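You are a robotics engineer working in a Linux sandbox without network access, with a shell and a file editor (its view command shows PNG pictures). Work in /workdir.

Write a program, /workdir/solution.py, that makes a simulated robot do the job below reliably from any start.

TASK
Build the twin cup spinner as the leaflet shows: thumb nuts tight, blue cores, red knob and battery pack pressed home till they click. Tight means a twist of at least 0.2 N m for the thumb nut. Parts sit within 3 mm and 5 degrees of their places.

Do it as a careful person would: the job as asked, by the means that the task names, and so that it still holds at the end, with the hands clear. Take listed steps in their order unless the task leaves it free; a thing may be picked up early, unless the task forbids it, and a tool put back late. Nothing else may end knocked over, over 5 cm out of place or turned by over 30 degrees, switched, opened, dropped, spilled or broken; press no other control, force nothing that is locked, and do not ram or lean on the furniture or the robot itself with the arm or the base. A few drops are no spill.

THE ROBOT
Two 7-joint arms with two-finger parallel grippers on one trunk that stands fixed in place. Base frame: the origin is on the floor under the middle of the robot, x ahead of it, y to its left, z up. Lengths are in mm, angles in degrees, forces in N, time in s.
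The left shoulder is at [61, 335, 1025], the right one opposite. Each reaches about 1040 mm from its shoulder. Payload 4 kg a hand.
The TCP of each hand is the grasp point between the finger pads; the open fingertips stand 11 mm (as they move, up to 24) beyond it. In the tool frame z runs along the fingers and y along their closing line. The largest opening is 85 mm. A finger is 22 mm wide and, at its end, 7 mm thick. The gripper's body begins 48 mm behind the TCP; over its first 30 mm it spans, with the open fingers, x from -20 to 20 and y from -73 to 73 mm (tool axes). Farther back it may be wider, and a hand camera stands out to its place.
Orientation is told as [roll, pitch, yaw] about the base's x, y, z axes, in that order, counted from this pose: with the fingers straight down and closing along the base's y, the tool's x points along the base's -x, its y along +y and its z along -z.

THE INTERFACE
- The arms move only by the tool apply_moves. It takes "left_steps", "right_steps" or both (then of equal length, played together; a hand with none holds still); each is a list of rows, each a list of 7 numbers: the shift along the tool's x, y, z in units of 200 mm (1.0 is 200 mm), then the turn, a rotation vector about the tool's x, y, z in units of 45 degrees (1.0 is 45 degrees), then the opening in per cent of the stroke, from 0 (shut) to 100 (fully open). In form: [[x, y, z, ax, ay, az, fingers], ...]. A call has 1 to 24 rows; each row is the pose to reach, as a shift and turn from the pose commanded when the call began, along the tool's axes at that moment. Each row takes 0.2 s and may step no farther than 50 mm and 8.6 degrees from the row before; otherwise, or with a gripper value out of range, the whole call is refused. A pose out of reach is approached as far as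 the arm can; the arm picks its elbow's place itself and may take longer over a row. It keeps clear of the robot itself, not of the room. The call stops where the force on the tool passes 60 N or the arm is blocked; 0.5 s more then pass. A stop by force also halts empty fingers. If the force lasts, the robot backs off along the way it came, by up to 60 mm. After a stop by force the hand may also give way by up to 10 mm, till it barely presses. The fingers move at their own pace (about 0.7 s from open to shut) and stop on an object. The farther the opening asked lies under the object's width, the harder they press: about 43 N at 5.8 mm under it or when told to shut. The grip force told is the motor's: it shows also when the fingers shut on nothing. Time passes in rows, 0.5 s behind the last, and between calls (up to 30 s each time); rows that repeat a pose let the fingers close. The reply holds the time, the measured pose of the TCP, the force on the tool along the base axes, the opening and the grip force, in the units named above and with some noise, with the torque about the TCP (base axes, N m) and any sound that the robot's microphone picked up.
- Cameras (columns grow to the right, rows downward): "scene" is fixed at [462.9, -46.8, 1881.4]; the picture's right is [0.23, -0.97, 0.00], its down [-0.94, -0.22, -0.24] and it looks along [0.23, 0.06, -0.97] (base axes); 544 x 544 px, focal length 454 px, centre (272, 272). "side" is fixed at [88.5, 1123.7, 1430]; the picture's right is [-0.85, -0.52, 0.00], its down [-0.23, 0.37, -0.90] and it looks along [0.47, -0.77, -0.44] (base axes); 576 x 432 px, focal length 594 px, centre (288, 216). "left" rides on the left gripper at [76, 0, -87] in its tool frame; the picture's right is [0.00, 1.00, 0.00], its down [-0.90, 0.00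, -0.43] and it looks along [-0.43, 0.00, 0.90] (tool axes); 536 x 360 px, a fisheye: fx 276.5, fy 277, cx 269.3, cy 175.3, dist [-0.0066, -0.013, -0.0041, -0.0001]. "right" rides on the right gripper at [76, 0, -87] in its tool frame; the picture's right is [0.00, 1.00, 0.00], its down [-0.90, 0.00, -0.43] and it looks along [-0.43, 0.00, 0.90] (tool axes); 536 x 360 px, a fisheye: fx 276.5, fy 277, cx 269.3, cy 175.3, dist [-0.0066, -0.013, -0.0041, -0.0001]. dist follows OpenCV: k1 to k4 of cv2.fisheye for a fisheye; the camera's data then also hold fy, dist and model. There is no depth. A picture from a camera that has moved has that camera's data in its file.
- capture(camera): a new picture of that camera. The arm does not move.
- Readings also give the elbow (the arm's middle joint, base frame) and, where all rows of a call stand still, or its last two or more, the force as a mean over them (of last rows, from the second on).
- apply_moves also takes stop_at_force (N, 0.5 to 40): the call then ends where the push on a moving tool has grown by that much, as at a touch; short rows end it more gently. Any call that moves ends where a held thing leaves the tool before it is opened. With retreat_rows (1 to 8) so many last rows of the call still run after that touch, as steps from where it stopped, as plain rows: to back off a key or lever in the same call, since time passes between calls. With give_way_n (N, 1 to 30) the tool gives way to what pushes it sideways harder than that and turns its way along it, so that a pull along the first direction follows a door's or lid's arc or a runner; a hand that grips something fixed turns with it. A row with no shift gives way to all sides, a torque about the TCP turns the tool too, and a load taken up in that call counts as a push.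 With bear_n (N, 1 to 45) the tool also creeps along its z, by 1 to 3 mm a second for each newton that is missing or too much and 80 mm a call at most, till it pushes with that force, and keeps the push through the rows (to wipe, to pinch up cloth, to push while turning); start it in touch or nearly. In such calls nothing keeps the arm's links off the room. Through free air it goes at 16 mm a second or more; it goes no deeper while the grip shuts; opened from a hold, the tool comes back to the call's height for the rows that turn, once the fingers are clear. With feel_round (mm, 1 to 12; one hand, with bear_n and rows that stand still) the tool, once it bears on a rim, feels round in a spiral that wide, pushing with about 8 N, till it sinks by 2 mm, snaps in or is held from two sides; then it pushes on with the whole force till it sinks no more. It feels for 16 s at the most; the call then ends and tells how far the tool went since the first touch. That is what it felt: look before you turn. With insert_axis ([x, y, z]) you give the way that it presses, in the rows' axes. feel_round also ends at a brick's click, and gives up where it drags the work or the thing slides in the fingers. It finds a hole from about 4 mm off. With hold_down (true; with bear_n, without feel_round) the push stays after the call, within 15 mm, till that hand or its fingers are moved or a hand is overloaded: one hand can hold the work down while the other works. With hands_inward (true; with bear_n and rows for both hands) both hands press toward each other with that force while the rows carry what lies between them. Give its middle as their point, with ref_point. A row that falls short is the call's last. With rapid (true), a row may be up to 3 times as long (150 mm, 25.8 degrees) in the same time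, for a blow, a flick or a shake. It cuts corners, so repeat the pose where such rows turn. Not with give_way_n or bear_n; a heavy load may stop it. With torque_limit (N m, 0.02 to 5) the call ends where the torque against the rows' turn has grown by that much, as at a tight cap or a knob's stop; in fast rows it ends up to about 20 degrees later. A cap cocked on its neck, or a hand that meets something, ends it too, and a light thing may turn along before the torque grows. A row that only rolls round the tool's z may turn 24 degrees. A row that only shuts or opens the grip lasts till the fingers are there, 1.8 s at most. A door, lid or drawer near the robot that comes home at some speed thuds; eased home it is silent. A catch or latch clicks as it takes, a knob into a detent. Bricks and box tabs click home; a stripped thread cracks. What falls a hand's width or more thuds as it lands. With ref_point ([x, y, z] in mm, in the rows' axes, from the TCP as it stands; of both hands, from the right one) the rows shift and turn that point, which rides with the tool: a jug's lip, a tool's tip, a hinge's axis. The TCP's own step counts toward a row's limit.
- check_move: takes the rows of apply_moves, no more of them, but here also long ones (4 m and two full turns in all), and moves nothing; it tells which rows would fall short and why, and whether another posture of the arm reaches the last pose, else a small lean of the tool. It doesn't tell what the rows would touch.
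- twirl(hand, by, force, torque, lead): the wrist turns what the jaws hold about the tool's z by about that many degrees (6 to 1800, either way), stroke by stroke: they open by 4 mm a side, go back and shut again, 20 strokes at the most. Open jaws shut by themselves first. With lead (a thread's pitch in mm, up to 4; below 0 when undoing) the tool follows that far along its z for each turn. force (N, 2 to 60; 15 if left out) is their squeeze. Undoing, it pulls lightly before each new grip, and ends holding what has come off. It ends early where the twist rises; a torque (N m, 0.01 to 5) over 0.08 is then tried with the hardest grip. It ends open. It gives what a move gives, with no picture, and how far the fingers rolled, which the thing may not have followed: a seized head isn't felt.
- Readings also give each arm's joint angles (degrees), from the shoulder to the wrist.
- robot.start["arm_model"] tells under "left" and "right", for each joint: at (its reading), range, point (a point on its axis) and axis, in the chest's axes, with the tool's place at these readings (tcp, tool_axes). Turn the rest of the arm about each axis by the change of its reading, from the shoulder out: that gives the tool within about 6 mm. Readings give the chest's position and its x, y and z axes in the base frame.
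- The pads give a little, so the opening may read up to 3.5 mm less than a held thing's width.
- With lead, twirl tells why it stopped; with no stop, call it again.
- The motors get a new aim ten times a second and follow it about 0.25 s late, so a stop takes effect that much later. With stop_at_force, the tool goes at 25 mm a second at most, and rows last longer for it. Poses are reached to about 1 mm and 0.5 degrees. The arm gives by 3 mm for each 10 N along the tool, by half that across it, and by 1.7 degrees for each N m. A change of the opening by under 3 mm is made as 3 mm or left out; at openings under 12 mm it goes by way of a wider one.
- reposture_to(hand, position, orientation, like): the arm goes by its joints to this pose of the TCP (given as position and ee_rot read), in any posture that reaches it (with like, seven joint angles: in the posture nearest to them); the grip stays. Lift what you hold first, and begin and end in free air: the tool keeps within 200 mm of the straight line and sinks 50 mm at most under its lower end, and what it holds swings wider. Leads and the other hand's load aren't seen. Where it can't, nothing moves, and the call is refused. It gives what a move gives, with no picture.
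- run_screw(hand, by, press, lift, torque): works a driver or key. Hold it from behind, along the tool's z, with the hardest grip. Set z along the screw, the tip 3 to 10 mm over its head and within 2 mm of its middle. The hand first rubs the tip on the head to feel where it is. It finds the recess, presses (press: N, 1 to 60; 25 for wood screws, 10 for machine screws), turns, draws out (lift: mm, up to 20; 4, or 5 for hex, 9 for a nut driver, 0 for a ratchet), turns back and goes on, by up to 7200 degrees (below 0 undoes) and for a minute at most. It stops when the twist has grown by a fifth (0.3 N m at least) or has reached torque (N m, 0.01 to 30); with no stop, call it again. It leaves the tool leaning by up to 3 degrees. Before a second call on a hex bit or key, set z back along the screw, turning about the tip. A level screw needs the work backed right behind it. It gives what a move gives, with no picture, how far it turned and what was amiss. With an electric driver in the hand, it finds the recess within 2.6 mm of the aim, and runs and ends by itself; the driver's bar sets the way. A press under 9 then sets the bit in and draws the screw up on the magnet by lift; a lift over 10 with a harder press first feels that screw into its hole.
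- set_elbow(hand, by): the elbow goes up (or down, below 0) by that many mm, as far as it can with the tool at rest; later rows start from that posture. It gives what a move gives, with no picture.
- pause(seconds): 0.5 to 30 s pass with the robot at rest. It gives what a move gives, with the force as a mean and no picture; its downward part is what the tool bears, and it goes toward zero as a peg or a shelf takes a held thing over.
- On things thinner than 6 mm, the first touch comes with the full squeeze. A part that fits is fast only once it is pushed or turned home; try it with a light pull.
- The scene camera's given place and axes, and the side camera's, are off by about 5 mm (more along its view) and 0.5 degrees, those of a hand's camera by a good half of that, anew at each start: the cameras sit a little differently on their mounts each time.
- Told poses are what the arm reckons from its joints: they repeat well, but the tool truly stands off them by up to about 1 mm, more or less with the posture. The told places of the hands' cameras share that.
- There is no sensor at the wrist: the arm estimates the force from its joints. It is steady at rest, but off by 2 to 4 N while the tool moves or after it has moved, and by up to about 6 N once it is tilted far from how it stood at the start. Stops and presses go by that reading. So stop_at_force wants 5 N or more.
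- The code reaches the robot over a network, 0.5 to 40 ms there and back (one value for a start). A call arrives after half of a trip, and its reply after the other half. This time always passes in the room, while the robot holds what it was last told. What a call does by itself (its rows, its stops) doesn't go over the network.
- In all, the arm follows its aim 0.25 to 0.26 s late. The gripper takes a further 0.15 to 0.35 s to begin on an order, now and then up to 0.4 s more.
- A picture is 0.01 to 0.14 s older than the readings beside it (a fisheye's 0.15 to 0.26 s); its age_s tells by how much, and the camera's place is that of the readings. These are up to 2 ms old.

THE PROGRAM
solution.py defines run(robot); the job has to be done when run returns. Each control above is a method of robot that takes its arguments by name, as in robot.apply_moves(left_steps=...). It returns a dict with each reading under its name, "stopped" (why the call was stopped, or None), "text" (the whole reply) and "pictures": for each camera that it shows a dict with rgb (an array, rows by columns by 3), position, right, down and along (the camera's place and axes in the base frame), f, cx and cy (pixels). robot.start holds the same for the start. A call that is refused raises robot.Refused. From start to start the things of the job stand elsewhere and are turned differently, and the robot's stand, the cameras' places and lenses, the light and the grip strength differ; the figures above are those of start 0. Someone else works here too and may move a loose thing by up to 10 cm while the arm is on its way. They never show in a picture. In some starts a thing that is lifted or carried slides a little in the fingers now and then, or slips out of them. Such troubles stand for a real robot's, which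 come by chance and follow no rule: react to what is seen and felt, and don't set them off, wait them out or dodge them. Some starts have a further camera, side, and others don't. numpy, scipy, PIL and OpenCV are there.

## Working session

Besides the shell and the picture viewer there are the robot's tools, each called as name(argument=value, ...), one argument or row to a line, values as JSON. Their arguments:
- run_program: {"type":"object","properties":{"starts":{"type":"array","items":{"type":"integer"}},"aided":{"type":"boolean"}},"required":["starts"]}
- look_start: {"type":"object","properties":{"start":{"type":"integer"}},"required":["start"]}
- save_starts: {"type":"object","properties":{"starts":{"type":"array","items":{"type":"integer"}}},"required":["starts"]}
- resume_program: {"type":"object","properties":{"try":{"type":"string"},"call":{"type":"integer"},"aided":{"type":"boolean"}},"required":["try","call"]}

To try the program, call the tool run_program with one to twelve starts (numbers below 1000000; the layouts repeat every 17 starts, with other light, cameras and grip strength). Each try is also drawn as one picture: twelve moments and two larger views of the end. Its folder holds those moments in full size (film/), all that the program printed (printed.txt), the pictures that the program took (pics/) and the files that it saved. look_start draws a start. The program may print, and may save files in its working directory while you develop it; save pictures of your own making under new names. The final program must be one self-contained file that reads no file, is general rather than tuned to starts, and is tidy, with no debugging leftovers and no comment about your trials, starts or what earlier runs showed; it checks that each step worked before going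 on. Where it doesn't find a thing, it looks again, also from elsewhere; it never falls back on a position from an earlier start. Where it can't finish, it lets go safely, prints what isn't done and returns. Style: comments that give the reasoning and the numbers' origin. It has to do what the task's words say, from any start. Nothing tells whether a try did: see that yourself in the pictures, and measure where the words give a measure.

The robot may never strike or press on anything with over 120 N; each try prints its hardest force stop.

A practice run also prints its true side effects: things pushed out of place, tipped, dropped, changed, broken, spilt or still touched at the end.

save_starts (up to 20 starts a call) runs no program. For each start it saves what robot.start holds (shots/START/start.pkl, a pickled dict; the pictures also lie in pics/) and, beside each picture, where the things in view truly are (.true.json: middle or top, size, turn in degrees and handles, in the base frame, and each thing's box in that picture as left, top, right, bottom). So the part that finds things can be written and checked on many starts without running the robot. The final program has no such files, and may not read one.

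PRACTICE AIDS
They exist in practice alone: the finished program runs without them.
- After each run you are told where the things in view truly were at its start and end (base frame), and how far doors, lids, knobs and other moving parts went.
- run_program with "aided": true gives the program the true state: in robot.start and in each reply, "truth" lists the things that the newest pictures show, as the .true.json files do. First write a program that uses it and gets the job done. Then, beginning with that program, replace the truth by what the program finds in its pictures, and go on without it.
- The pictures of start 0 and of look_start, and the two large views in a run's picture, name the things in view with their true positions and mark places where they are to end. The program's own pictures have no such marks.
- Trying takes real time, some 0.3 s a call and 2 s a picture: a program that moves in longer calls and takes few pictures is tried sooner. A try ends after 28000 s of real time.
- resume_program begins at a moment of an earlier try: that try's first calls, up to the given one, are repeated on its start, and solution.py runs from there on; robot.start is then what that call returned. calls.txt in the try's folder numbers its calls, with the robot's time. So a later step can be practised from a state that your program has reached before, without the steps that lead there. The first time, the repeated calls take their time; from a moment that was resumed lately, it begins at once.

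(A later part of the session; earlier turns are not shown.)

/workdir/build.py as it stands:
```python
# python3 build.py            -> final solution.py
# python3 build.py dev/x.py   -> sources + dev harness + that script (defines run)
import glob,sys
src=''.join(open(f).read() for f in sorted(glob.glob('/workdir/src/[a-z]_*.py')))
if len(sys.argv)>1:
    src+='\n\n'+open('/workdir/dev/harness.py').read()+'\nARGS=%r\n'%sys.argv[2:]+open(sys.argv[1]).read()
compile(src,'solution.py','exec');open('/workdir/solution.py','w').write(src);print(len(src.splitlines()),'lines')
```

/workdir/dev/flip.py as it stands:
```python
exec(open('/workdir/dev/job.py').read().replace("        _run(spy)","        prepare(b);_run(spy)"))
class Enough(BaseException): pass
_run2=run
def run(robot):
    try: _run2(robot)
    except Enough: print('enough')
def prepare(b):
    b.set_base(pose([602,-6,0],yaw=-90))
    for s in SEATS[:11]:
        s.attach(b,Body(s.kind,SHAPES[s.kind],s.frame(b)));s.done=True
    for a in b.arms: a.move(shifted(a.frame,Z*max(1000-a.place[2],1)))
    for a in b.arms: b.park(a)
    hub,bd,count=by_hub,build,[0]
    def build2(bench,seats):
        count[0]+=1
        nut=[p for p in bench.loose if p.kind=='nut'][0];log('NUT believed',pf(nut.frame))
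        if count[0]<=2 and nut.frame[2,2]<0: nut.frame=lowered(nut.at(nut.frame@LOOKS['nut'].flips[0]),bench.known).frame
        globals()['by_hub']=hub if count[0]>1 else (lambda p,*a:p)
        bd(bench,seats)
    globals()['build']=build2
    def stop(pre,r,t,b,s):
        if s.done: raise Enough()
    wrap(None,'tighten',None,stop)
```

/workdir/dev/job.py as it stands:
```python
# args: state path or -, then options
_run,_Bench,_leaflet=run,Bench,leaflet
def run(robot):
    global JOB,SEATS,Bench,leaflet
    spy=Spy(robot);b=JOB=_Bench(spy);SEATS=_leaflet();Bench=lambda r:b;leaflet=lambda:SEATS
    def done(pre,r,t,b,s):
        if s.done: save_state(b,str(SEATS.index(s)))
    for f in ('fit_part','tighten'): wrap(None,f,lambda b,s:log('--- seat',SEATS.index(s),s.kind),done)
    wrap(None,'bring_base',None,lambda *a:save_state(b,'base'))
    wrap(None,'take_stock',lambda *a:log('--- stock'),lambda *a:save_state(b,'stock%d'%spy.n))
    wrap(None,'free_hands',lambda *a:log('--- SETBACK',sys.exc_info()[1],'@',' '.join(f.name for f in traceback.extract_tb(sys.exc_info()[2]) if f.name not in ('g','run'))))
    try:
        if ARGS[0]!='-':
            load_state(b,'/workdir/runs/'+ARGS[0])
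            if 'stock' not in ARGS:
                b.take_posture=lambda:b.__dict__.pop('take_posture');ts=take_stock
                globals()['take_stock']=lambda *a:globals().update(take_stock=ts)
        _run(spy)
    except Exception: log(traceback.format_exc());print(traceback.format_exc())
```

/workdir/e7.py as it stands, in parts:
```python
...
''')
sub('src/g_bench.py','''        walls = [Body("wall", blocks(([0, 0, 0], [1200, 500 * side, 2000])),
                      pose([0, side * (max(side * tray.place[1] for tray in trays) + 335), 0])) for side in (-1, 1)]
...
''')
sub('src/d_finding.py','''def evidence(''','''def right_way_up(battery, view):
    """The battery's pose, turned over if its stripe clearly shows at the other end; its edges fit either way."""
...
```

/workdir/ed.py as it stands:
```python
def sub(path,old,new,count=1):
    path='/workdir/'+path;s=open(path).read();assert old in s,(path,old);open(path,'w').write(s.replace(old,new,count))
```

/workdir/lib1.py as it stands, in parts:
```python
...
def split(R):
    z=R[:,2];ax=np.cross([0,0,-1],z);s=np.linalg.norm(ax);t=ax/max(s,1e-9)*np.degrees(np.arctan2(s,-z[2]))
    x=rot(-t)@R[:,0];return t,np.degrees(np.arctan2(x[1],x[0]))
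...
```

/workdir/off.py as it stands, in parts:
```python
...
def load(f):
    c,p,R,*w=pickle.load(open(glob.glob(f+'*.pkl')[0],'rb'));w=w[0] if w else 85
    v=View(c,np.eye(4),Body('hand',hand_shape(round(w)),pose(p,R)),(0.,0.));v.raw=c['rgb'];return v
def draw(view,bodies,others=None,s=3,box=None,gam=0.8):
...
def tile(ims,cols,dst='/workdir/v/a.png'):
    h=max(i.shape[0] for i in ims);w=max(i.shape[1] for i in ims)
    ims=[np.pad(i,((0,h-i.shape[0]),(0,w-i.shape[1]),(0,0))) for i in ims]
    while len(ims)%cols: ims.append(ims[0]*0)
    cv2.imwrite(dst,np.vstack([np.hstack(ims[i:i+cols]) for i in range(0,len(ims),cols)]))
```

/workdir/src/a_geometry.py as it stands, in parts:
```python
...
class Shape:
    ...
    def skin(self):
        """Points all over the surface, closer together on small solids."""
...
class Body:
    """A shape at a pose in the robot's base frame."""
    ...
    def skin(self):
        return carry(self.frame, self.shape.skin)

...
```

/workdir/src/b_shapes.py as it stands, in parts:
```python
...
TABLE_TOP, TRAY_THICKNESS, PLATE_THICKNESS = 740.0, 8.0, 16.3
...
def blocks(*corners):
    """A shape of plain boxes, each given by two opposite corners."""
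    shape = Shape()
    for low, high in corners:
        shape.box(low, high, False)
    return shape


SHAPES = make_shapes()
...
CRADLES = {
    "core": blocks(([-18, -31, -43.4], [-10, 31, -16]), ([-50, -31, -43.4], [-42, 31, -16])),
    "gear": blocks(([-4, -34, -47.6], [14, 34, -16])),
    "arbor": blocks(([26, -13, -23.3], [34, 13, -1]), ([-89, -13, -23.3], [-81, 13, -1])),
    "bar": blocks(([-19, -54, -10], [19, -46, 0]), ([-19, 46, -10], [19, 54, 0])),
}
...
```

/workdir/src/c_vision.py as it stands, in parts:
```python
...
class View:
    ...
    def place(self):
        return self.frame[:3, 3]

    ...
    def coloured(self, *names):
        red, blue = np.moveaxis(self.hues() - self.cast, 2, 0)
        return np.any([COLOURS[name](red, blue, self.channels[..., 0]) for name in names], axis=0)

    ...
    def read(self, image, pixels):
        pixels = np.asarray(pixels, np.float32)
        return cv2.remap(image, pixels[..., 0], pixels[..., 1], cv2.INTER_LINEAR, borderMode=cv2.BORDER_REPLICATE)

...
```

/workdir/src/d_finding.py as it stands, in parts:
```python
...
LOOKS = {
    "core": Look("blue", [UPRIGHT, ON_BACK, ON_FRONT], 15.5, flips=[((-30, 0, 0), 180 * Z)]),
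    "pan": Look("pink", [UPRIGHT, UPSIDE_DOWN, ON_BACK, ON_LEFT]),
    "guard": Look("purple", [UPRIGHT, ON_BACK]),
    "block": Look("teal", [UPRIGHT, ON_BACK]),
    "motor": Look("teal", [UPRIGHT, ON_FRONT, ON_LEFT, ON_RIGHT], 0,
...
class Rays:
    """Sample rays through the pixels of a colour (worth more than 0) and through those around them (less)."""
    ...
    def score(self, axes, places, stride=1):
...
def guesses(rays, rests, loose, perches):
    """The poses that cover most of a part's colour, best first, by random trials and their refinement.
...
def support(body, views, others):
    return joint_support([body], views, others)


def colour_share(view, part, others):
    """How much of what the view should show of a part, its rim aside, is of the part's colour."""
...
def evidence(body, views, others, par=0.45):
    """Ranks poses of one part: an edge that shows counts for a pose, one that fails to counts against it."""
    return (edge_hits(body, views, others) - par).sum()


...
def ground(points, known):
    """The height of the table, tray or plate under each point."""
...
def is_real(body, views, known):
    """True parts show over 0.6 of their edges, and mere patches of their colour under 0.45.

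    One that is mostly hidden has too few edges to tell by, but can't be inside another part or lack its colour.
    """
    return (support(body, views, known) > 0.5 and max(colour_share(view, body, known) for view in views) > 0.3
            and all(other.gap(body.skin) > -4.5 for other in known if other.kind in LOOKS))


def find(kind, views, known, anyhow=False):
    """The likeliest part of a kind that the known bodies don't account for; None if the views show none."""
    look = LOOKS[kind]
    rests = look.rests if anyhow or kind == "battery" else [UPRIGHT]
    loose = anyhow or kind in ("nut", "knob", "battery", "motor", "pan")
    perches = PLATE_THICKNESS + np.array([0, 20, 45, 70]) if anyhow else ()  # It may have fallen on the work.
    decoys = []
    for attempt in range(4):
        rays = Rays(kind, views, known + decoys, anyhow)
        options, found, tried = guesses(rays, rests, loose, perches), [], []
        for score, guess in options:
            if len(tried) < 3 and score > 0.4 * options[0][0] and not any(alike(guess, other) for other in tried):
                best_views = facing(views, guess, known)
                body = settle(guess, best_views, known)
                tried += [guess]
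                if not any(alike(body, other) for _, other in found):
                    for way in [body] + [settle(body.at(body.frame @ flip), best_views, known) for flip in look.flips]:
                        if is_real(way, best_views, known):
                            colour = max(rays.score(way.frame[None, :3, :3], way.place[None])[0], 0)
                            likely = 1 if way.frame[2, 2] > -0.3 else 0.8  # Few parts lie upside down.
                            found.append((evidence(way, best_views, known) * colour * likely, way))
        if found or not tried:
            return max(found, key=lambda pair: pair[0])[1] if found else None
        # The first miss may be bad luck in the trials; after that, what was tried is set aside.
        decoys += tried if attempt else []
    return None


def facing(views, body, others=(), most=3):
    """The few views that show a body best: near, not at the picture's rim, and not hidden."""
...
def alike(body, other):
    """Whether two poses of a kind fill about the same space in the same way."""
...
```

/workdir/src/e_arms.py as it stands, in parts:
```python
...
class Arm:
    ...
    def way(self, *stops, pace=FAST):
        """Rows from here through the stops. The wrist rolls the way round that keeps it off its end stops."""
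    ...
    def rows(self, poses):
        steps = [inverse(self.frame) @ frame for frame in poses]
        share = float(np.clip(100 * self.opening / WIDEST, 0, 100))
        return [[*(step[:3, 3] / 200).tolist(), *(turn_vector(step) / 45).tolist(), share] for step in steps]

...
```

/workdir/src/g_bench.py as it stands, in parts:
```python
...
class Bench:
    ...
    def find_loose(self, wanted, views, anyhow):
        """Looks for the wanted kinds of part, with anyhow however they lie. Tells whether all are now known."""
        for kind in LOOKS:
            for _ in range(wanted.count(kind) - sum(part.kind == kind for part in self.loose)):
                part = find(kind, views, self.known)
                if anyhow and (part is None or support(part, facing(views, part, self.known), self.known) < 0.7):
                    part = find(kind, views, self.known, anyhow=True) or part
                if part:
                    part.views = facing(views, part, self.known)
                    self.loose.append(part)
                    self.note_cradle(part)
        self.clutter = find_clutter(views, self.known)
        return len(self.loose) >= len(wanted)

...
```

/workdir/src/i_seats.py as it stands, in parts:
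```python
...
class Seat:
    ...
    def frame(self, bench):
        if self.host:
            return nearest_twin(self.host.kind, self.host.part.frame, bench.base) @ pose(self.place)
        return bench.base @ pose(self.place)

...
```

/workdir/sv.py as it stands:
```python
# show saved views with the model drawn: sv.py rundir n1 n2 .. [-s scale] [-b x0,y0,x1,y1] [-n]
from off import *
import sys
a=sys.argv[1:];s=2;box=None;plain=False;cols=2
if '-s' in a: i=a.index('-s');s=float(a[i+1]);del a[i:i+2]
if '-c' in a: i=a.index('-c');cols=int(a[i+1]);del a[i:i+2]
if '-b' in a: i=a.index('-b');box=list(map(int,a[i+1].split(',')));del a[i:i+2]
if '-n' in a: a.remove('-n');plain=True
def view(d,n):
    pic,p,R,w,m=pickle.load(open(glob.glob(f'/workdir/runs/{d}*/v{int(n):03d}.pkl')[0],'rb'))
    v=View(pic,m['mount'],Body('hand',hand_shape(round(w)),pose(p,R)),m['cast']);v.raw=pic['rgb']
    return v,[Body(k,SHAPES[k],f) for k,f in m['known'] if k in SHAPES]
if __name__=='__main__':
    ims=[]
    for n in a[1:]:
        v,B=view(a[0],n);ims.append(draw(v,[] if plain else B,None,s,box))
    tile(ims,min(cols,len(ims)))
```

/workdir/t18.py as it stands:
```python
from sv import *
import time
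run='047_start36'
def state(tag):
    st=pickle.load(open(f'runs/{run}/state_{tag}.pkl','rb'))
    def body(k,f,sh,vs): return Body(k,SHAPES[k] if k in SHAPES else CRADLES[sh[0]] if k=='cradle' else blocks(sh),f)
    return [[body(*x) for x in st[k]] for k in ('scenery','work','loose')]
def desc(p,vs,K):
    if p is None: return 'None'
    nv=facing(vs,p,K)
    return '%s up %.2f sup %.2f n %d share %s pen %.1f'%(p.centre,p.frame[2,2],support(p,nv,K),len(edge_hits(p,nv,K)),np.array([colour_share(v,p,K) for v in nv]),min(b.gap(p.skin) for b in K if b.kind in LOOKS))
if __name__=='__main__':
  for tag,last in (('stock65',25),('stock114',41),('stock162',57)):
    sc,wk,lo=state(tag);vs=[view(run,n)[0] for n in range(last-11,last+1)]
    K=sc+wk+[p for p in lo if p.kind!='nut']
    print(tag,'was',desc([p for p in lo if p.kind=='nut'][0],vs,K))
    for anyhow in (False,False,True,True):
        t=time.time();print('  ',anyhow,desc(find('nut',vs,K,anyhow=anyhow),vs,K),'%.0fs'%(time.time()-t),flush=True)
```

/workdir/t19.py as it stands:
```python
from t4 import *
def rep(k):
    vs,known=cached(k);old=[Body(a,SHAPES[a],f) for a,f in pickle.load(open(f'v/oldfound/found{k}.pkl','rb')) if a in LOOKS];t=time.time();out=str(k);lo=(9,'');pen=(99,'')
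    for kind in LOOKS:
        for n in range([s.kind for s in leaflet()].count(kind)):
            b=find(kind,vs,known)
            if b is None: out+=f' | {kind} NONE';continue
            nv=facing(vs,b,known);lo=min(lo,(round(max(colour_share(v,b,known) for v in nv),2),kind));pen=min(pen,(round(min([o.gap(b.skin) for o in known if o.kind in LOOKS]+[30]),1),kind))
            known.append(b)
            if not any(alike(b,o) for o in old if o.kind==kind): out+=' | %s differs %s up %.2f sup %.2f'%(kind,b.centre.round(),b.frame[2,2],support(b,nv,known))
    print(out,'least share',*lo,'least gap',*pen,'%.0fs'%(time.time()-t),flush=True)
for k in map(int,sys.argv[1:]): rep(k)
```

```bash
cd /workdir; export OMP_NUM_THREADS=1; cat > /tmp/e.py <<'E'
from ed import sub
sub('src/g_bench.py','''                if anyhow and (part is None or support(part, facing(views, part, self.known), self.known) < 0.7):
                    part = find(kind, views, self.known, anyhow=True) or part
                if part:
                    part.views = facing(views, part, self.known)
                    self.loose.append(part)
''','''                if anyhow and (part is None or support(part, part.views, self.known) < 0.7):
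                    both = filter(None, [part, find(kind, views, self.known, anyhow=True)])
                    part = max(both, key=lambda body: evidence(body, body.views, self.known), default=None)
                if part:
                    self.loose.append(part)
''')
sub('src/d_finding.py','''                        if is_real(way, best_views, known):
''','''                        if is_real(way, best_views, known):
                            way.views = facing(views, way, known)
''')
E
PYTHONPATH=.:$PYTHONPATH python3 /tmp/e.py; awk 'length>120' src/*.py
cat > t20.py <<'E'
from sv import *
import time,sys
from t18 import desc
run=sys.argv[1]
last=max(int(f.split('/v')[-1][:-4]) for f in glob.glob(f'runs/{run}/v*.pkl'))
vs=[view(run,n)[0] for n in range(last-11,last+1)]
f=sorted(glob.glob(f'runs/{run}/state_stock*.pkl'),key=lambda s:int(s.split('stock')[-1][:-4]))[-1]
st=pickle.load(open(f,'rb'))
def body(k,f,sh,vs): return Body(k,SHAPES[k] if k in SHAPES else CRADLES[sh[0]] if k=='cradle' else blocks(sh),f)
K=[body(*x) for k in ('scenery','work','loose') for x in st[k]]
for kind in LOOKS:
    t=time.time();none=find(kind,vs,K,anyhow=True);t1=time.time()-t
    p=[b for b in K if b.kind==kind][-1];O=[b for b in K if b is not p];t=time.time()
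    q=find(kind,vs,O,anyhow=True)
    print(run,kind,'absent:',desc(none,vs,K),'%.0fs'%t1,'| present:', 'None' if q is None else ('ok' if alike(p,q) else 'off %s %.0f'%((q.centre-p.centre).round(),q.frame[2,2])),'%.0fs'%(time.time()-t),flush=True)
E
(timeout 560 python3 t20.py 045_start33 > /tmp/a.txt 2>&1) & timeout 560 python3 t20.py 041_start32 > /tmp/b.txt 2>&1; wait; cat /tmp/a.txt /tmp/b.txt
```

```text
045_start33 core absent: None 0s | present: None 0s
045_start33 pan absent: None 1s | present: None 3s
045_start33 guard absent: None 1s | present: ok 3s
045_start33 block absent: None 1s | present: None 5s
045_start33 motor absent: None 1s | present: ok 6s
045_start33 arbor absent: None 21s | present: None 17s
045_start33 gear absent: None 8s | present: None 12s
045_start33 bar absent: None 7s | present: None 12s
045_start33 battery absent: None 15s | present: None 17s
045_start33 knob absent: [864.45 -96.45 838.65] up 0.39 sup 0.57 n 42 share [0.93] pen 30.0 2s | present: ok 2s
045_start33 nut absent: None 10s | present: None 10s
041_start32 core absent: None 1s | present: None 4s
041_start32 pan absent: None 1s | present: None 6s
041_start32 guard absent: None 1s | present: ok 3s
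041_start32 block absent: None 1s | present: None 5s
041_start32 motor absent: None 24s | present: ok 12s
041_start32 arbor absent: None 42s | present: None 23s
041_start32 gear absent: None 1s | present: None 6s
041_start32 bar absent: None 11s | present: None 11s
041_start32 battery absent: None 16s | present: None 15s
041_start32 knob absent: None 5s | present: ok 1s
041_start32 nut absent: None 1s | present: ok 2s
```

```bash
cd /workdir; export OMP_NUM_THREADS=1; cat > t21.py <<'E'
exec(open('t20.py').read().split('for kind in LOOKS')[0])
kind=sys.argv[2]
p=[b for b in K if b.kind==kind][-1];O=[b for b in K if b is not p]
nv=facing(vs,p,O);print('true',desc(p,vs,O))
rays=Rays(kind,vs,O,True);print('score true',rays.score(p.frame[None,:3,:3],p.place[None]), (rays.rows[:,6]>0).sum())
for s,g in guesses(rays,LOOKS[kind].rests,True,PLATE_THICKNESS+np.array([0,20,45,70])): print('%.0f'%s,g.centre,g.frame[2,2])
ims=[]
for v in nv[:3]:
    im=draw(v,[p],O,1.2);own=cv2.resize(v.coloured(*LOOKS[kind].colours).astype(np.uint8),None,fx=1.2,fy=1.2)>0
    ims.append(im.copy());im[own[:im.shape[0],:im.shape[1]]]=(255,0,255);ims.append(im)
tile(ims,2)
E
python3 t21.py 045_start33 battery
```

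```text
true [532.01 -40.15 775.9 ] up 1.00 sup 0.70 n 261 share [0.99 0.84 0.99] pen 21.7
score true [226.27] 450
1280 [ 618.17 -608.05  762.96] -0.2829070729645042
1202 [ 622.72 -625.81  760.17] 0.6793979220872113
1191 [ 628.63 -599.66  780.61] 0.0003859791570437496
1179 [ 612.68 -593.43  781.27] 0.9881049094690744
1156 [ 622.67 -601.95  779.22] -0.9792235594238171
1070 [ 606.9  -577.76  799.63] -0.8851666230755628
1043 [ 595.17 -553.78  844.26] 0.12778077911665672
677 [ 791.92 -570.7   846.75] -0.9907524367985667
```

View /workdir/v/a.png

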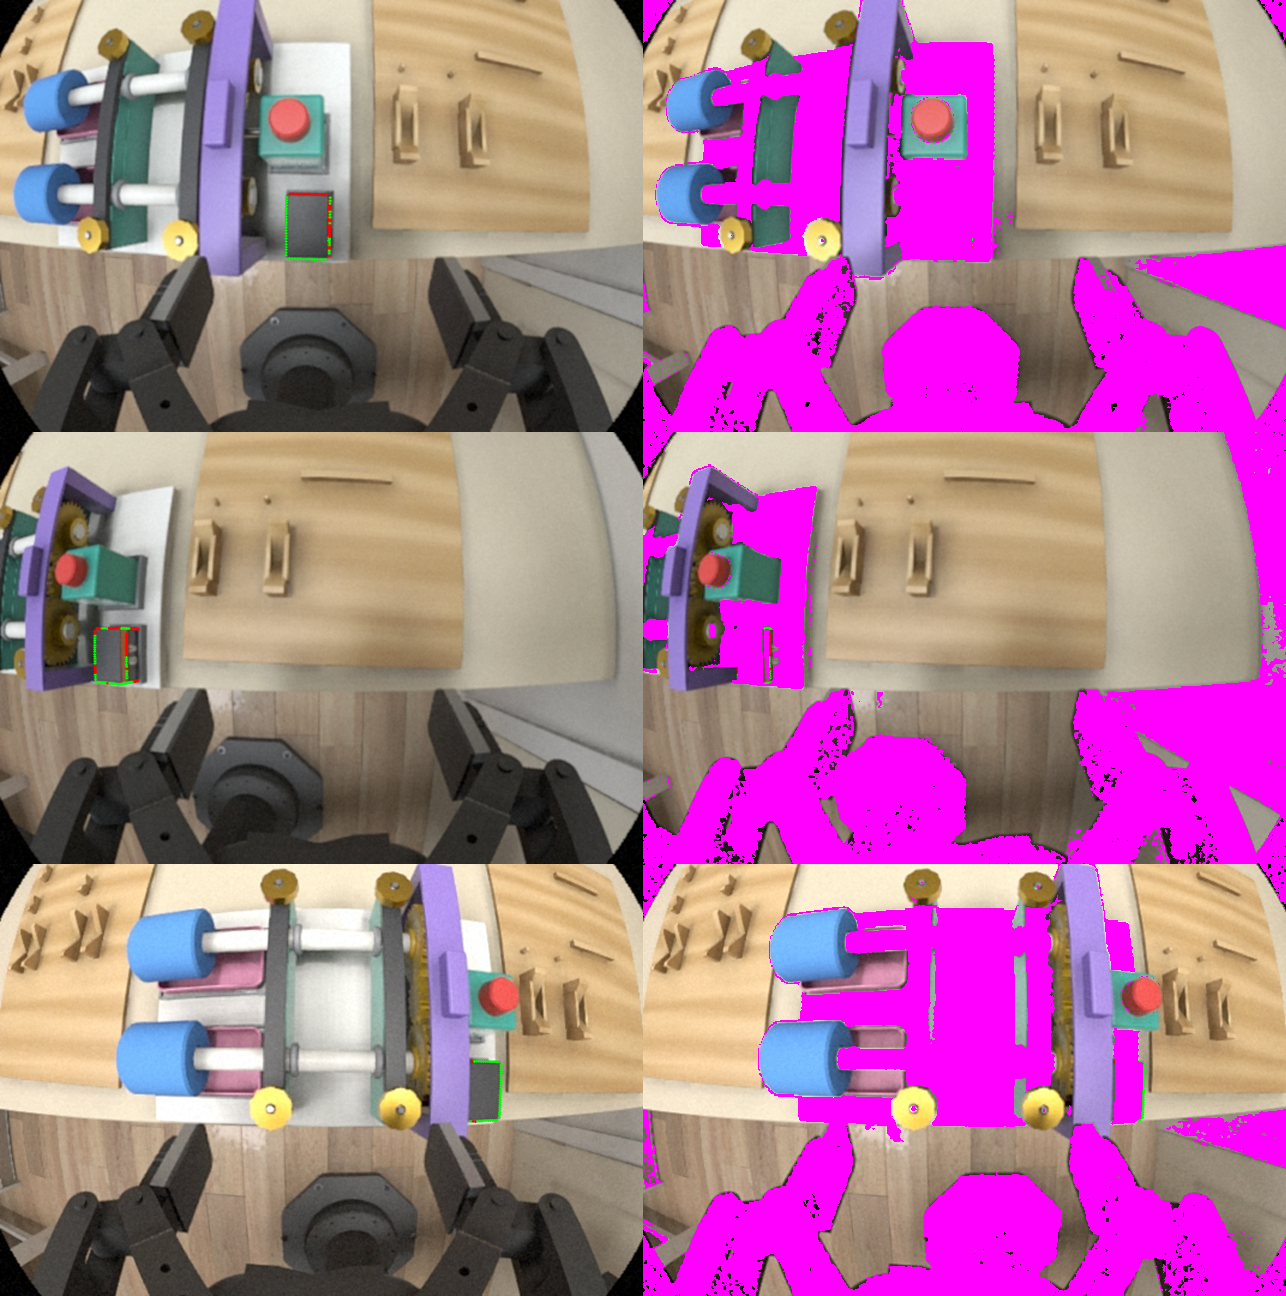

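```bash
cd /workdir; export OMP_NUM_THREADS=1; cat > /tmp/e.py <<'E'
from ed import sub
sub('src/d_finding.py','''    One that is mostly hidden has too few edges to tell by, but can't be inside another part or lack its colour.
    """
    return (support(body, views, known) > 0.5 and max(colour_share(view, body, known) for view in views) > 0.3
            and all(other.gap(body.skin) > -4.5 for other in known if other.kind in LOOKS))
''','''    One that is mostly hidden has too few edges to tell by; but it can't lack its colour, be inside another part,
    or float higher than a cradle.
    """
    gap = min([other.gap(body.skin) for other in known if other.kind in LOOKS], default=np.inf)
    rests = gap < 8 or (body.skin[:, 2] - ground(body.skin, known)).min() < 25
    return (rests and gap > -4.5 and support(body, views, known) > 0.5
            and max(colour_share(view, body, known) for view in views) > 0.3)
''')
E
PYTHONPATH=.:$PYTHONPATH python3 /tmp/e.py; awk 'length>120' src/*.py; python3 t18.py; python3 t19.py 2 5; python3 build.py dev/flip.py -
```

```text
stock65 was [ 579.14 -484.24  813.18] up 0.05 sup 0.58 n 38 share [0.48] pen -5.9
   False None 5s
   False None 4s
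   True [ 677.55 -133.29  763.14] up -1.00 sup 0.55 n 311 share [0.93 0.98 0.84] pen 30.0 3s
   True [ 677.54 -133.3   763.15] up -1.00 sup 0.55 n 313 share [0.93 0.98 0.84] pen 30.0 3s
stock114 was [ 740.73 -431.12  754.95] up 1.00 sup 0.71 n 30 share [0. 0. 0.] pen -14.0
   False None 4s
   False [ 624.58 -310.82  762.94] up 0.96 sup 0.44 n 29 share [0.33 0.   0.  ] pen -4.0 3s
   True [ 676.8  -131.53  763.26] up -1.00 sup 0.70 n 311 share [0.9  0.97 0.91] pen 30.0 2s
   True [ 676.8  -131.54  763.27] up -1.00 sup 0.70 n 313 share [0.9  0.97 0.91] pen 30.0 3s
stock162 was [ 892.17 -371.28  746.93] up 1.00 sup 0.53 n 26 share [0.] pen -10.5
   False None 6s
   False None 1s
   True [ 676.71 -131.73  763.28] up -1.00 sup 0.72 n 315 share [0.98 0.98 0.93] pen 30.0 2s
   True [ 676.71 -131.74  763.27] up -1.00 sup 0.72 n 315 share [0.98 0.98 0.93] pen 30.0 2s
2 | nut differs [547. 217. 756.] up 0.45 sup 0.56 least share 0.89 motor least gap 15.5 gear 20s
5 least share 0.68 battery least gap 4.2 nut 36s
2631 lines
```

resume_program(
  try="046_start36",
  call=517,
)

```text
start 36: the program ran to its end; ended at 1655 s after 258 calls; force stops 0; side effects: none; picture: runs/048_start36/film.png
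truly, at the start (base frame, mm): spinner base middle [702.0, -13.0, 790.0], turned -89.0 degrees; pink drip pan middle [628.0, 370.0, 757.0], turned -90.0 degrees; bearing block middle [752.0, -237.0, 778.0], turned -87.0 degrees; clamp bar middle [758.0, -337.0, 762.0], turned -87.0 degrees; white arbor middle [783.0, 305.0, 771.0], turned -114.0 degrees; yellow gear middle [618.0, -251.0, 796.0], turned 96.0 degrees; pink drip pan middle [628.0, 240.0, 757.0], turned -90.0 degrees; bearing block middle [755.0, -287.0, 778.0], turned -87.0 degrees; clamp bar middle [760.0, -383.0, 762.0], turned -87.0 degrees; white arbor middle [838.0, 305.0, 771.0], turned -111.0 degrees; yellow gear middle [621.0, -316.0, 796.0], turned 96.0 degrees; spinner motor middle [575.0, -471.0, 791.0], turned 90.0 degrees; gear guard middle [765.0, -441.0, 801.0], turned -87.0 degrees; blue cup core middle [708.0, 365.0, 792.0], turned 144.0 degrees; blue cup core middle [708.0, 245.0, 792.0], turned 137.0 degrees; thumb nut middle [530.0, 425.0, 751.0], turned -131.0 degrees
truly, at the end (base frame, mm): spinner base middle [602.0, -6.0, 790.0], turned -90.0 degrees; pink drip pan middle [557.0, 98.0, 765.0], turned -89.0 degrees; bearing block middle [601.0, 29.0, 786.0], turned -90.0 degrees; clamp bar middle [602.0, 28.0, 820.0], turned -90.0 degrees; white arbor middle [647.0, 18.0, 808.0], turned 1.0 degrees; yellow gear middle [618.0, -251.0, 796.0], turned 83.0 degrees; pink drip pan middle [647.0, 98.0, 765.0], turned -90.0 degrees; bearing block middle [602.0, -51.0, 786.0], turned -89.0 degrees; clamp bar middle [603.0, -51.0, 820.0], turned -89.0 degrees; white arbor middle [556.0, 16.0, 808.0], turned 1.0 degrees; yellow gear middle [621.0, -316.0, 796.0], turned 94.0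 degrees; spinner motor middle [575.0, -471.0, 791.0], turned 90.0 degrees; gear guard middle [791.0, -300.0, 801.0], turned -30.0 degrees; blue cup core middle [710.0, 365.0, 792.0], turned -179.0 degrees; blue cup core middle [711.0, 245.0, 792.0], turned -179.0 degrees; thumb nut middle [526.0, -52.0, 831.0], turned 114.0 degrees
Setback: a nut slid down its stud without meeting the thread, so it must be upside down
enough
```

```bash
cd /workdir; grep -v "^  #\|^  view\|^     >>\|^measure [pbah]\|^   [cgmbk]\|^work" runs/048_start36/log.txt | cut -c1-170 | awk '/^plan .* NONE/{n++; next} {if(n) print "   (" n " plans NONE)"; n=0; print}' | head -120; grep "torque_limit" runs/048_start36/log.txt | cut -c1-200 | tail -5; python3 sv.py 048_start36 $(grep "^  view" runs/048_start36/log.txt | tail -22 | awk '{print $2}' | sed -n '1p;3p;5p;7p;9p;11p;13p;15p;22p') -s 1.2 -c 3 -n
```

```text
--- stock
measure nut left -0.02 [ 0.11 -0.06  0.  ] [ 0.06 -0.01  0.  ] 0.73/57
measure nut left -0.09 [-0.03 -0.19  0.  ] [-0.06  0.06  0.  ] 0.83/91
measure nut left -0.01 [ 0.11 -0.05  0.  ] [ 0.09  0.02 -0.  ] 0.81/90
survey 14s base [602.68  -6.13 756.3 ] y-89.6 t0.0 
measure nut left -0.01 [-0.05 -0.15  0.  ] [-0.  0. -0.] 0.84/89
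measure nut left -0.01 [-0.09 -0.06  0.  ] [-0.04  0.08 -0.  ] 0.83/91
measure nut left -0.01 [ 0.09 -0.03 -0.  ] [ 0.01  0.07 -0.  ] 0.73/88
TROUBLE in measure the nut is not seen in its place
TROUBLE in measure the nut is not seen in its place
TROUBLE in measure the nut is not seen in its place
TROUBLE in measure the nut is not seen in its place
survey 2s base [602.68  -6.28 756.3 ] y-89.6 t0.0 
   nut [ 676.75 -132.    770.08] y-162.1 t180.0
=== STATE stock61 call 61 t 1159 real 189
NUT believed [ 676.75 -132.    770.08] y-162.1 t180.0
--- seat 11 nut
plan nut right cost 1.4 w 25.3 open 39/33 at [ 0.  -0.   5.5] | lean 0 roll -22 far 652 | lean 0 roll -10 far 563 3.4s
review nut [ 678.18 -132.62  756.22] y-162.1 t0.0 moved [-1.17  1.03 -0.08] [ 0.  0. -0.] 0.73/83 0.1s
review nut [ 678.25 -133.02  756.13] y-162.1 t0.0 moved [ 0.06  0.4  -0.08] [0. 0. 0.] 0.65/90 0.0s
load nut moved (tool axes) [ 0.41 -0.1   0.31] [ 0.02  0.11 -0.  ] 0.65/65 0.1s
sight nut left 31.67 [-1.04 -1.25 -0.  ] [ 0.    0.19 -0.  ]
load nut moved (tool axes) [-0.06  0.07 -0.02] [-0.01 -0.01  0.  ] 0.65/65 0.1s
sight nut left 24.41 [0.38 0.36 0.  ] [0.06 0.01 0.  ]
load nut moved (tool axes) [0.1  0.   0.07] [-0.01 -0.    0.  ] 0.63/65 0.1s
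sight nut left 15.38 [-0.16 -0.07 -0.  ] [ 0.07 -0.03 -0.  ]
load nut moved (tool axes) [-0.02 -0.06 -0.01] [ 0.02  0.02 -0.  ] 0.64/65 0.1s
measure nut left -3.01 [-0.04  0.23  0.  ] [-0.03 -0.03 -0.  ] 0.65/59
sight nut left -3.01 [-0.04  0.23  0.  ] [-0.03 -0.03 -0.  ]
TROUBLE in fit_part a nut slid down its stud without meeting the thread, so it must be upside down
--- SETBACK a nut slid down its stud without meeting the thread, so it must be upside down @ build2 build fit_part
--- stock
measure nut left 0.03 [ 0.13 -0.07  0.  ] [ 0.04  0.02 -0.  ] 0.79/89
measure nut left -0.03 [-0.01 -0.09 -0.  ] [-0.06 -0.01 -0.  ] 0.79/90
measure nut left 0.05 [-0.06 -0.1  -0.  ] [0.04 0.   0.  ] 0.81/87
survey 0s base [602.82  -5.63 756.3 ] y-89.5 t0.0 
   nut [ 677.41 -130.56  771.16] y-161.9 t179.3
=== STATE stock117 call 117 t 1246 real 363
NUT believed [ 677.41 -130.56  771.16] y-161.9 t179.3
--- seat 11 nut
plan nut right cost 1.4 w 25.3 open 39/33 at [0.  0.  5.5] | lean 1 roll 78 far 654 | lean 0 roll 91 far 563 2.8s
review nut [ 676.38 -129.95  770.17] y-161.9 t180.0 moved [ 0.77 -0.96 13.8 ] [179.36  -0.    -0.33] 0.73/110 0.1s
   (1 plans NONE)
plan nut right cost 2.7 w 25.3 open 39/33 at [ 0.   0.  10.5] | lean 0 roll 82 far 652 | lean 0 roll 82 far 653 2.1s
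   (25 plans NONE)
plan nut right cost 4.8 w 25.3 open 39/33 at [ 0.09  0.24 10.48] | lean 10 roll 92 far 638 | lean 10 roll 40 far 695 2.0s
   (25 plans NONE)
plan nut right cost 4.8 w 25.3 open 39/33 at [ 0.09  0.24 10.48] | lean 10 roll 92 far 638 | lean 10 roll 40 far 695 1.7s
   (25 plans NONE)
plan nut right cost 4.8 w 25.3 open 39/33 at [ 0.09  0.24 10.48] | lean 10 roll 92 far 638 | lean 10 roll 40 far 695 1.3s
   (25 plans NONE)
plan nut right cost 4.8 w 25.3 open 39/33 at [ 0.09  0.24 10.48] | lean 10 roll 92 far 638 | lean 10 roll 40 far 695 1.5s
   (25 plans NONE)
plan nut right cost 4.8 w 25.3 open 39/33 at [ 0.09  0.24 10.48] | lean 10 roll 92 far 638 | lean 10 roll 40 far 695 1.5s
   (40 plans NONE)
plan nut right cost 13.2 w 25.3 open 39/33 at [-2.14  3.7   4.76] | lean 40 roll 42 far 463 | lean 40 roll 60 far 642 1.3s
   (25 plans NONE)
plan nut right cost 13.2 w 25.3 open 39/33 at [-2.14  3.7   4.76] | lean 40 roll 42 far 463 | lean 40 roll 60 far 642 1.5s
   (25 plans NONE)
plan nut right cost 13.2 w 25.3 open 39/33 at [-2.14  3.7   4.76] | lean 40 roll 42 far 463 | lean 40 roll 60 far 642 1.4s
   (25 plans NONE)
plan nut right cost 13.2 w 25.3 open 39/33 at [-2.14  3.7   4.76] | lean 40 roll 42 far 463 | lean 40 roll 60 far 642 1.1s
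   (25 plans NONE)
plan nut right cost 13.2 w 25.3 open 39/33 at [-2.14  3.7   4.76] | lean 40 roll 42 far 463 | lean 40 roll 60 far 642 1.3s
   (50 plans NONE)
plan nut right cost 6.0 w 25.3 open 32/30 at [-0.26  0.05 10.48] | lean 10 roll -8 far 601 | lean 10 roll -0 far 672 2.0s
   (25 plans NONE)
plan nut right cost 6.0 w 25.3 open 32/30 at [-0.26  0.05 10.48] | lean 10 roll -8 far 601 | lean 10 roll 0 far 672 2.1s
   (25 plans NONE)
plan nut right cost 6.0 w 25.3 open 32/30 at [-0.26  0.05 10.48] | lean 10 roll -8 far 601 | lean 10 roll -0 far 672 2.1s
   (25 plans NONE)
plan nut right cost 6.0 w 25.3 open 32/30 at [-0.26  0.05 10.48] | lean 10 roll -8 far 601 | lean 10 roll -0 far 672 2.0s
   (25 plans NONE)
plan nut right cost 6.0 w 25.3 open 32/30 at [-0.26  0.05 10.48] | lean 10 roll -8 far 601 | lean 10 roll 0 far 672 1.7s
   (25 plans NONE)
plan nut right cost 7.4 w 25.3 open 39/33 at [-0.09 -0.24 10.48] | lean 10 roll 92 far 671 | lean 10 roll 150 far 704 2.3s
   (25 plans NONE)
plan nut right cost 7.4 w 25.3 open 39/33 at [-0.09 -0.24 10.48] | lean 10 roll 92 far 671 | lean 10 roll 150 far 704 2.3s
   (25 plans NONE)
plan nut right cost 7.4 w 25.3 open 39/33 at [-0.09 -0.24 10.48] | lean 10 roll 92 far 671 | lean 10 roll 150 far 704 2.3s
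   (25 plans NONE)
plan nut right cost 7.4 w 25.3 open 39/33 at [-0.09 -0.24 10.48] | lean 10 roll 92 far 671 | lean 10 roll 150 far 704 2.3s
   (25 plans NONE)
plan nut right cost 7.4 w 25.3 open 39/33 at [-0.09 -0.24 10.48] | lean 10 roll 92 far 671 | lean 10 roll 150 far 704 2.3s
   (25 plans NONE)
plan nut right cost 2.7 w 25.3 open 39/33 at [ 0.   0.  10.5] | lean 0 roll 82 far 652 | lean 0 roll 70 far 584 3.7s
   (25 plans NONE)
plan nut right cost 2.7 w 25.3 open 39/33 at [ 0.   0.  10.5] | lean 0 roll 82 far 652 | lean 0 roll 70 far 584 2.8s
   (25 plans NONE)
plan nut right cost 2.7 w 25.3 open 39/33 at [ 0.   0.  10.5] | lean 0 roll 82 far 652 | lean 0 roll 70 far 584 2.6s
   (25 plans NONE)
plan nut right cost 2.7 w 25.3 open 39/33 at [ 0.   0.  10.5] | lean 0 roll 82 far 652 | lean 0 roll 70 far 584 2.6s
   (25 plans NONE)
plan nut right cost 2.7 w 25.3 open 39/33 at [ 0.   0.  10.5] | lean 0 roll 82 far 652 | lean 0 roll 70 far 584 2.6s
   (790 plans NONE)
plan nut left cost 12.3 w 25.3 open 39/30 at [ 0.38 -0.    9.32] | lean 40 roll 120 far 653 | lean 50 roll -90 far 676 1.0s
   (2 plans NONE)
plan nut left cost 12.5 w 25.3 open 30/33 at [0.32 0.06 9.38] | lean 51 roll -55 far 653 | lean 40 roll 100 far 692 0.6s
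plan nut left cost 3.7 w 25.3 open 39/33 at [-0.33 -0.39  7.59] | lean 20 roll -40 far 694 | lean 20 roll -69 far 524 0.6s
   (259 plans NONE)
plan nut left cost 12.6 w 25.3 open 30/33 at [0.32 0.06 9.38] | lean 51 roll -55 far 646 | lean 40 roll 100 far 692 0.6s
plan nut left cost 3.7 w 25.3 open 39/33 at [-0.33 -0.39  7.59] | lean 20 roll -40 far 694 | lean 20 roll -69 far 524 0.7s
   (688 plans NONE)
plan nut left cost 13.6 w 25.3 open 30/33 at [ 0.38 -0.07  9.32] | lean 41 roll 146 far 578 | lean 50 roll -70 far 627 0.5s
plan nut left cost 3.7 w 25.3 open 39/33 at [-0.48 -0.18  7.59] | lean 20 roll -40 far 665 | lean 20 roll -69 far 524 0.6s
   (116 plans NONE)
plan nut left cost 11.8 w 25.3 open 32/33 at [0.38 0.07 9.32] | lean 41 roll -56 far 682 | lean 50 roll 130 far 349 0.4s
plan nut left cost 1.2 w 25.3 open 39/33 at [0.  0.  5.5] | lean 0 roll -20 far 523 | lean 0 roll -49 far 621 2.0s
   (26 plans NONE)
plan nut right cost 2.7 w 25.3 open 39/33 at [ 0.   0.  10.5] | lean 0 roll 72 far 652 | lean 0 roll 72 far 653 2.8s
plan guard right cost 2.0 w 13.4 open 27/21 at [ 0.   -2.05 91.86] | lean 20 roll 30 far 662 | lean 20 roll 60 far 690 0.1s
review guard [ 793.89 -143.02  740.79] y119.8 t0.0 moved [-0.16  0.18  0.19] [ 0.   -0.   -0.18] 0.82/224 1.2s
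review guard [ 793.73 -143.19  740.93] y120.0 t0.0 moved [-0.07  0.22  0.14] [0.   0.   0.13] 0.81/225 0.1s
load guard moved (tool axes) [ 0.19 -0.03  0.1 ] [-0.04  0.05  0.12] 0.78/63 0.1s
   (1 plans NONE)
plan nut right cost 2.7 w 25.3 open 39/33 at [ 0.   0.  10.5] | lean 0 roll 72 far 652 | lean 0 roll 72 far 653 3.1s
   (25 plans NONE)
plan nut right cost 4.5 w 25.3 open 39/33 at [-0.05  0.26 10.48] | lean 10 roll 62 far 611 | lean 10 roll 60 far 694 2.1s
   (25 plans NONE)
plan nut right cost 4.5 w 25.3 open 39/33 at [-0.05  0.26 10.48] | lean 10 roll 62 far 611 | lean 10 roll 60 far 694 2.0s
  #239 t1628 23 l torque_limit=0.4 526.5 -52.1 852.9 | -0.3 -0.3 112.4 F 1.5 -2.4 -0.9 w 26.1 G 43.5 Tz 0.01 j7 46.3 
  #243 t1638 23 l torque_limit=0.4 527.0 -51.1 853.3 | -0.1 0.0 -162.6 F 1.8 0.3 -0.1 w 25.2 G 43.2 Tz -0.07 j7 -27.9 stopped in row 13 (left hand): the torque grew by the amount asked; the commanded 
  #247 t1644 13 l torque_limit=0.25 526.6 -51.8 853.3 | -0.4 0.3 -81.1 F 0.3 0.4 -0.2 w 25.5 G 43.9 Tz 0.01 j7 -104.5 stopped in row 4 (left hand): the torque grew by the amount asked; the commanded p
  #251 t1648 13 l torque_limit=0.25 526.3 -50.9 853.5 | -0.3 0.5 -80.3 F -1.6 0.1 1.1 w 25.2 G 43.8 Tz -0.35 j7 -105.5 stopped in row 4 (left hand): the torque grew by the amount asked; the commanded 
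```

View /workdir/v/a.png

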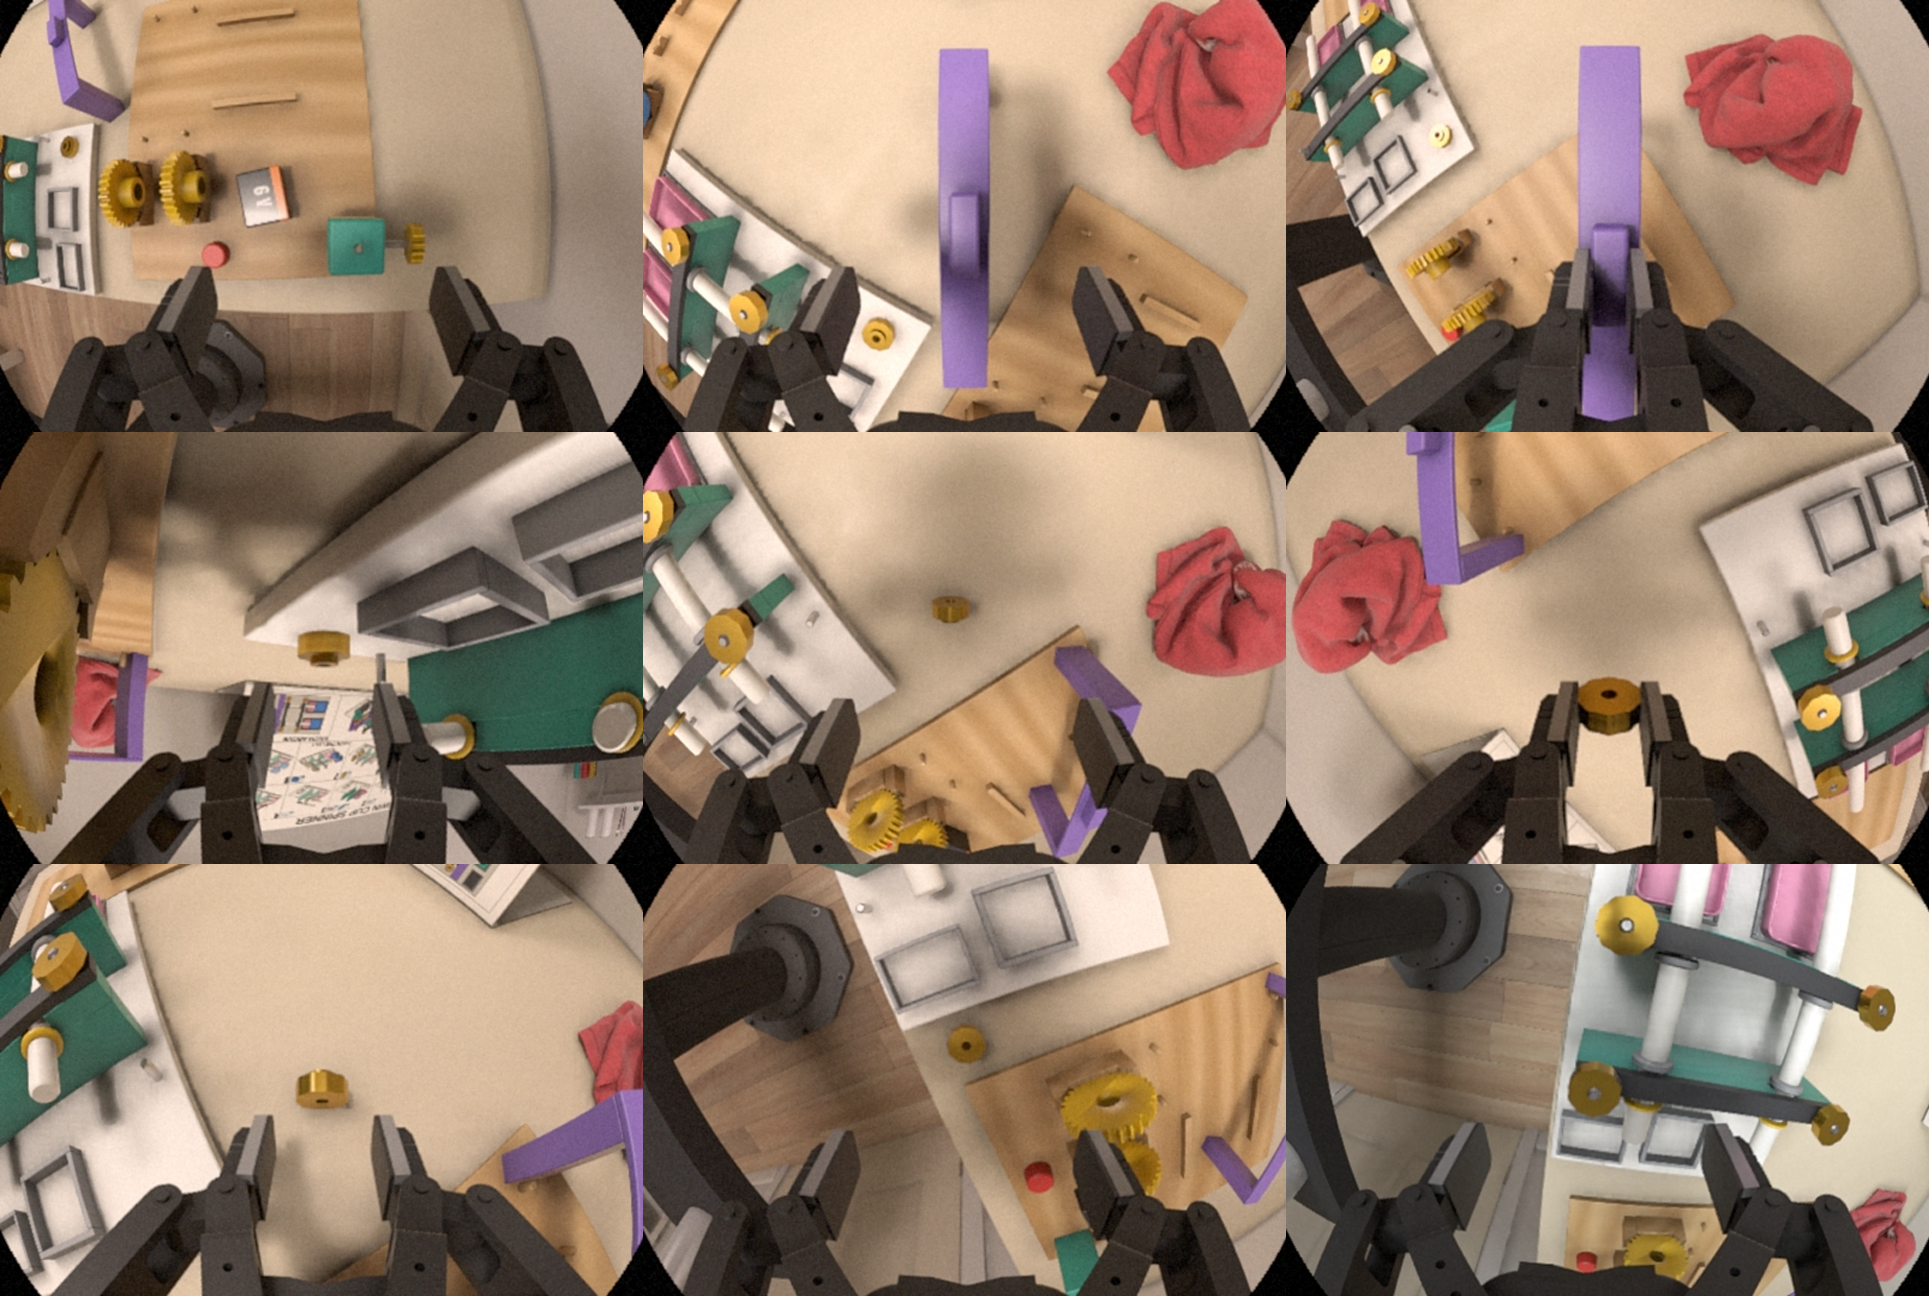

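```bash
cd /workdir; export OMP_NUM_THREADS=1; python3 build.py; python3 -m pyflakes solution.py 2>&1 | head; awk 'length>120' solution.py; cp solution.py bak/solution_049.py; cp -r src bak/src_049; python3 endpics.py 046_start37 046_start38; cat endpics.py; cat chk.py
```

```text
2516 lines
python3.13: No module named pyflakes
# endpics.py run... : the last survey's two best views of the finished spinner, per run
import sys,glob,json,numpy as np
from PIL import Image,ImageDraw
rows=[]
for r in sys.argv[1:]:
    fs=sorted(glob.glob(f'runs/{r}/pics/*.png'),key=lambda f:int(f.split('/')[-1].split('_')[0]))
    fs=[f for f in fs if f.endswith(('left.png','right.png'))][-12:]
    ims=[Image.open(fs[i]).convert('RGB') for i in (1,3,9)]
    row=Image.new('RGB',(536*3,360))
    for i,im in enumerate(ims): row.paste(im,(536*i,0))
    ImageDraw.Draw(row).text((5,5),r,fill=(255,255,0));rows.append(row)
out=Image.new('RGB',(536*3,360*len(rows)))
for i,r in enumerate(rows): out.paste(r,(0,360*i))
out.save('v/a.png')
# chk.py: reads a "truly, at the end" line from stdin, prints offsets from the nominal places in the base's axes
import sys,re,numpy as np
NOM={'pink drip pan':[(-103.9,s*45,765) for s in(1,-1)],'bearing block':[(-35,0,786),(45,0,786)],'clamp bar':[(-35,0,820),(45,0,820)],
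'white arbor':[(-22.8,s*45,808) for s in(1,-1)],'yellow gear':[(74.8,s*45,808) for s in(1,-1)],'spinner motor':[(99.8,0,799)],'gear guard':[(75.4,0,809)],
'blue cup core':[(-124.8,s*45,808) for s in(1,-1)],'thumb nut':[(x,s*76,831) for x in(-35,45) for s in(1,-1)]}
for line in sys.stdin:
    it=re.findall(r'(?:: |; )([a-z ]+) middle \[([^\]]+)\], turned (\S+)',line)
    if not it: continue
    b=np.array(eval(it[0][1]));a=np.radians(float(it[0][2]));R=np.array([[np.cos(a),np.sin(a),0],[-np.sin(a),np.cos(a),0],[0,0,1]]);out=[]
    for k,p,t in it[1:]:
        q=R@(np.array(eval(p))-[b[0],b[1],0]);d=min((q-n for n in NOM[k]),key=np.linalg.norm);out.append('%s %.1f'%(k.split()[-1],np.linalg.norm(d))+(str(np.round(d,1)) if np.linalg.norm(d)>2 else ''))
    print(', '.join(out))
```

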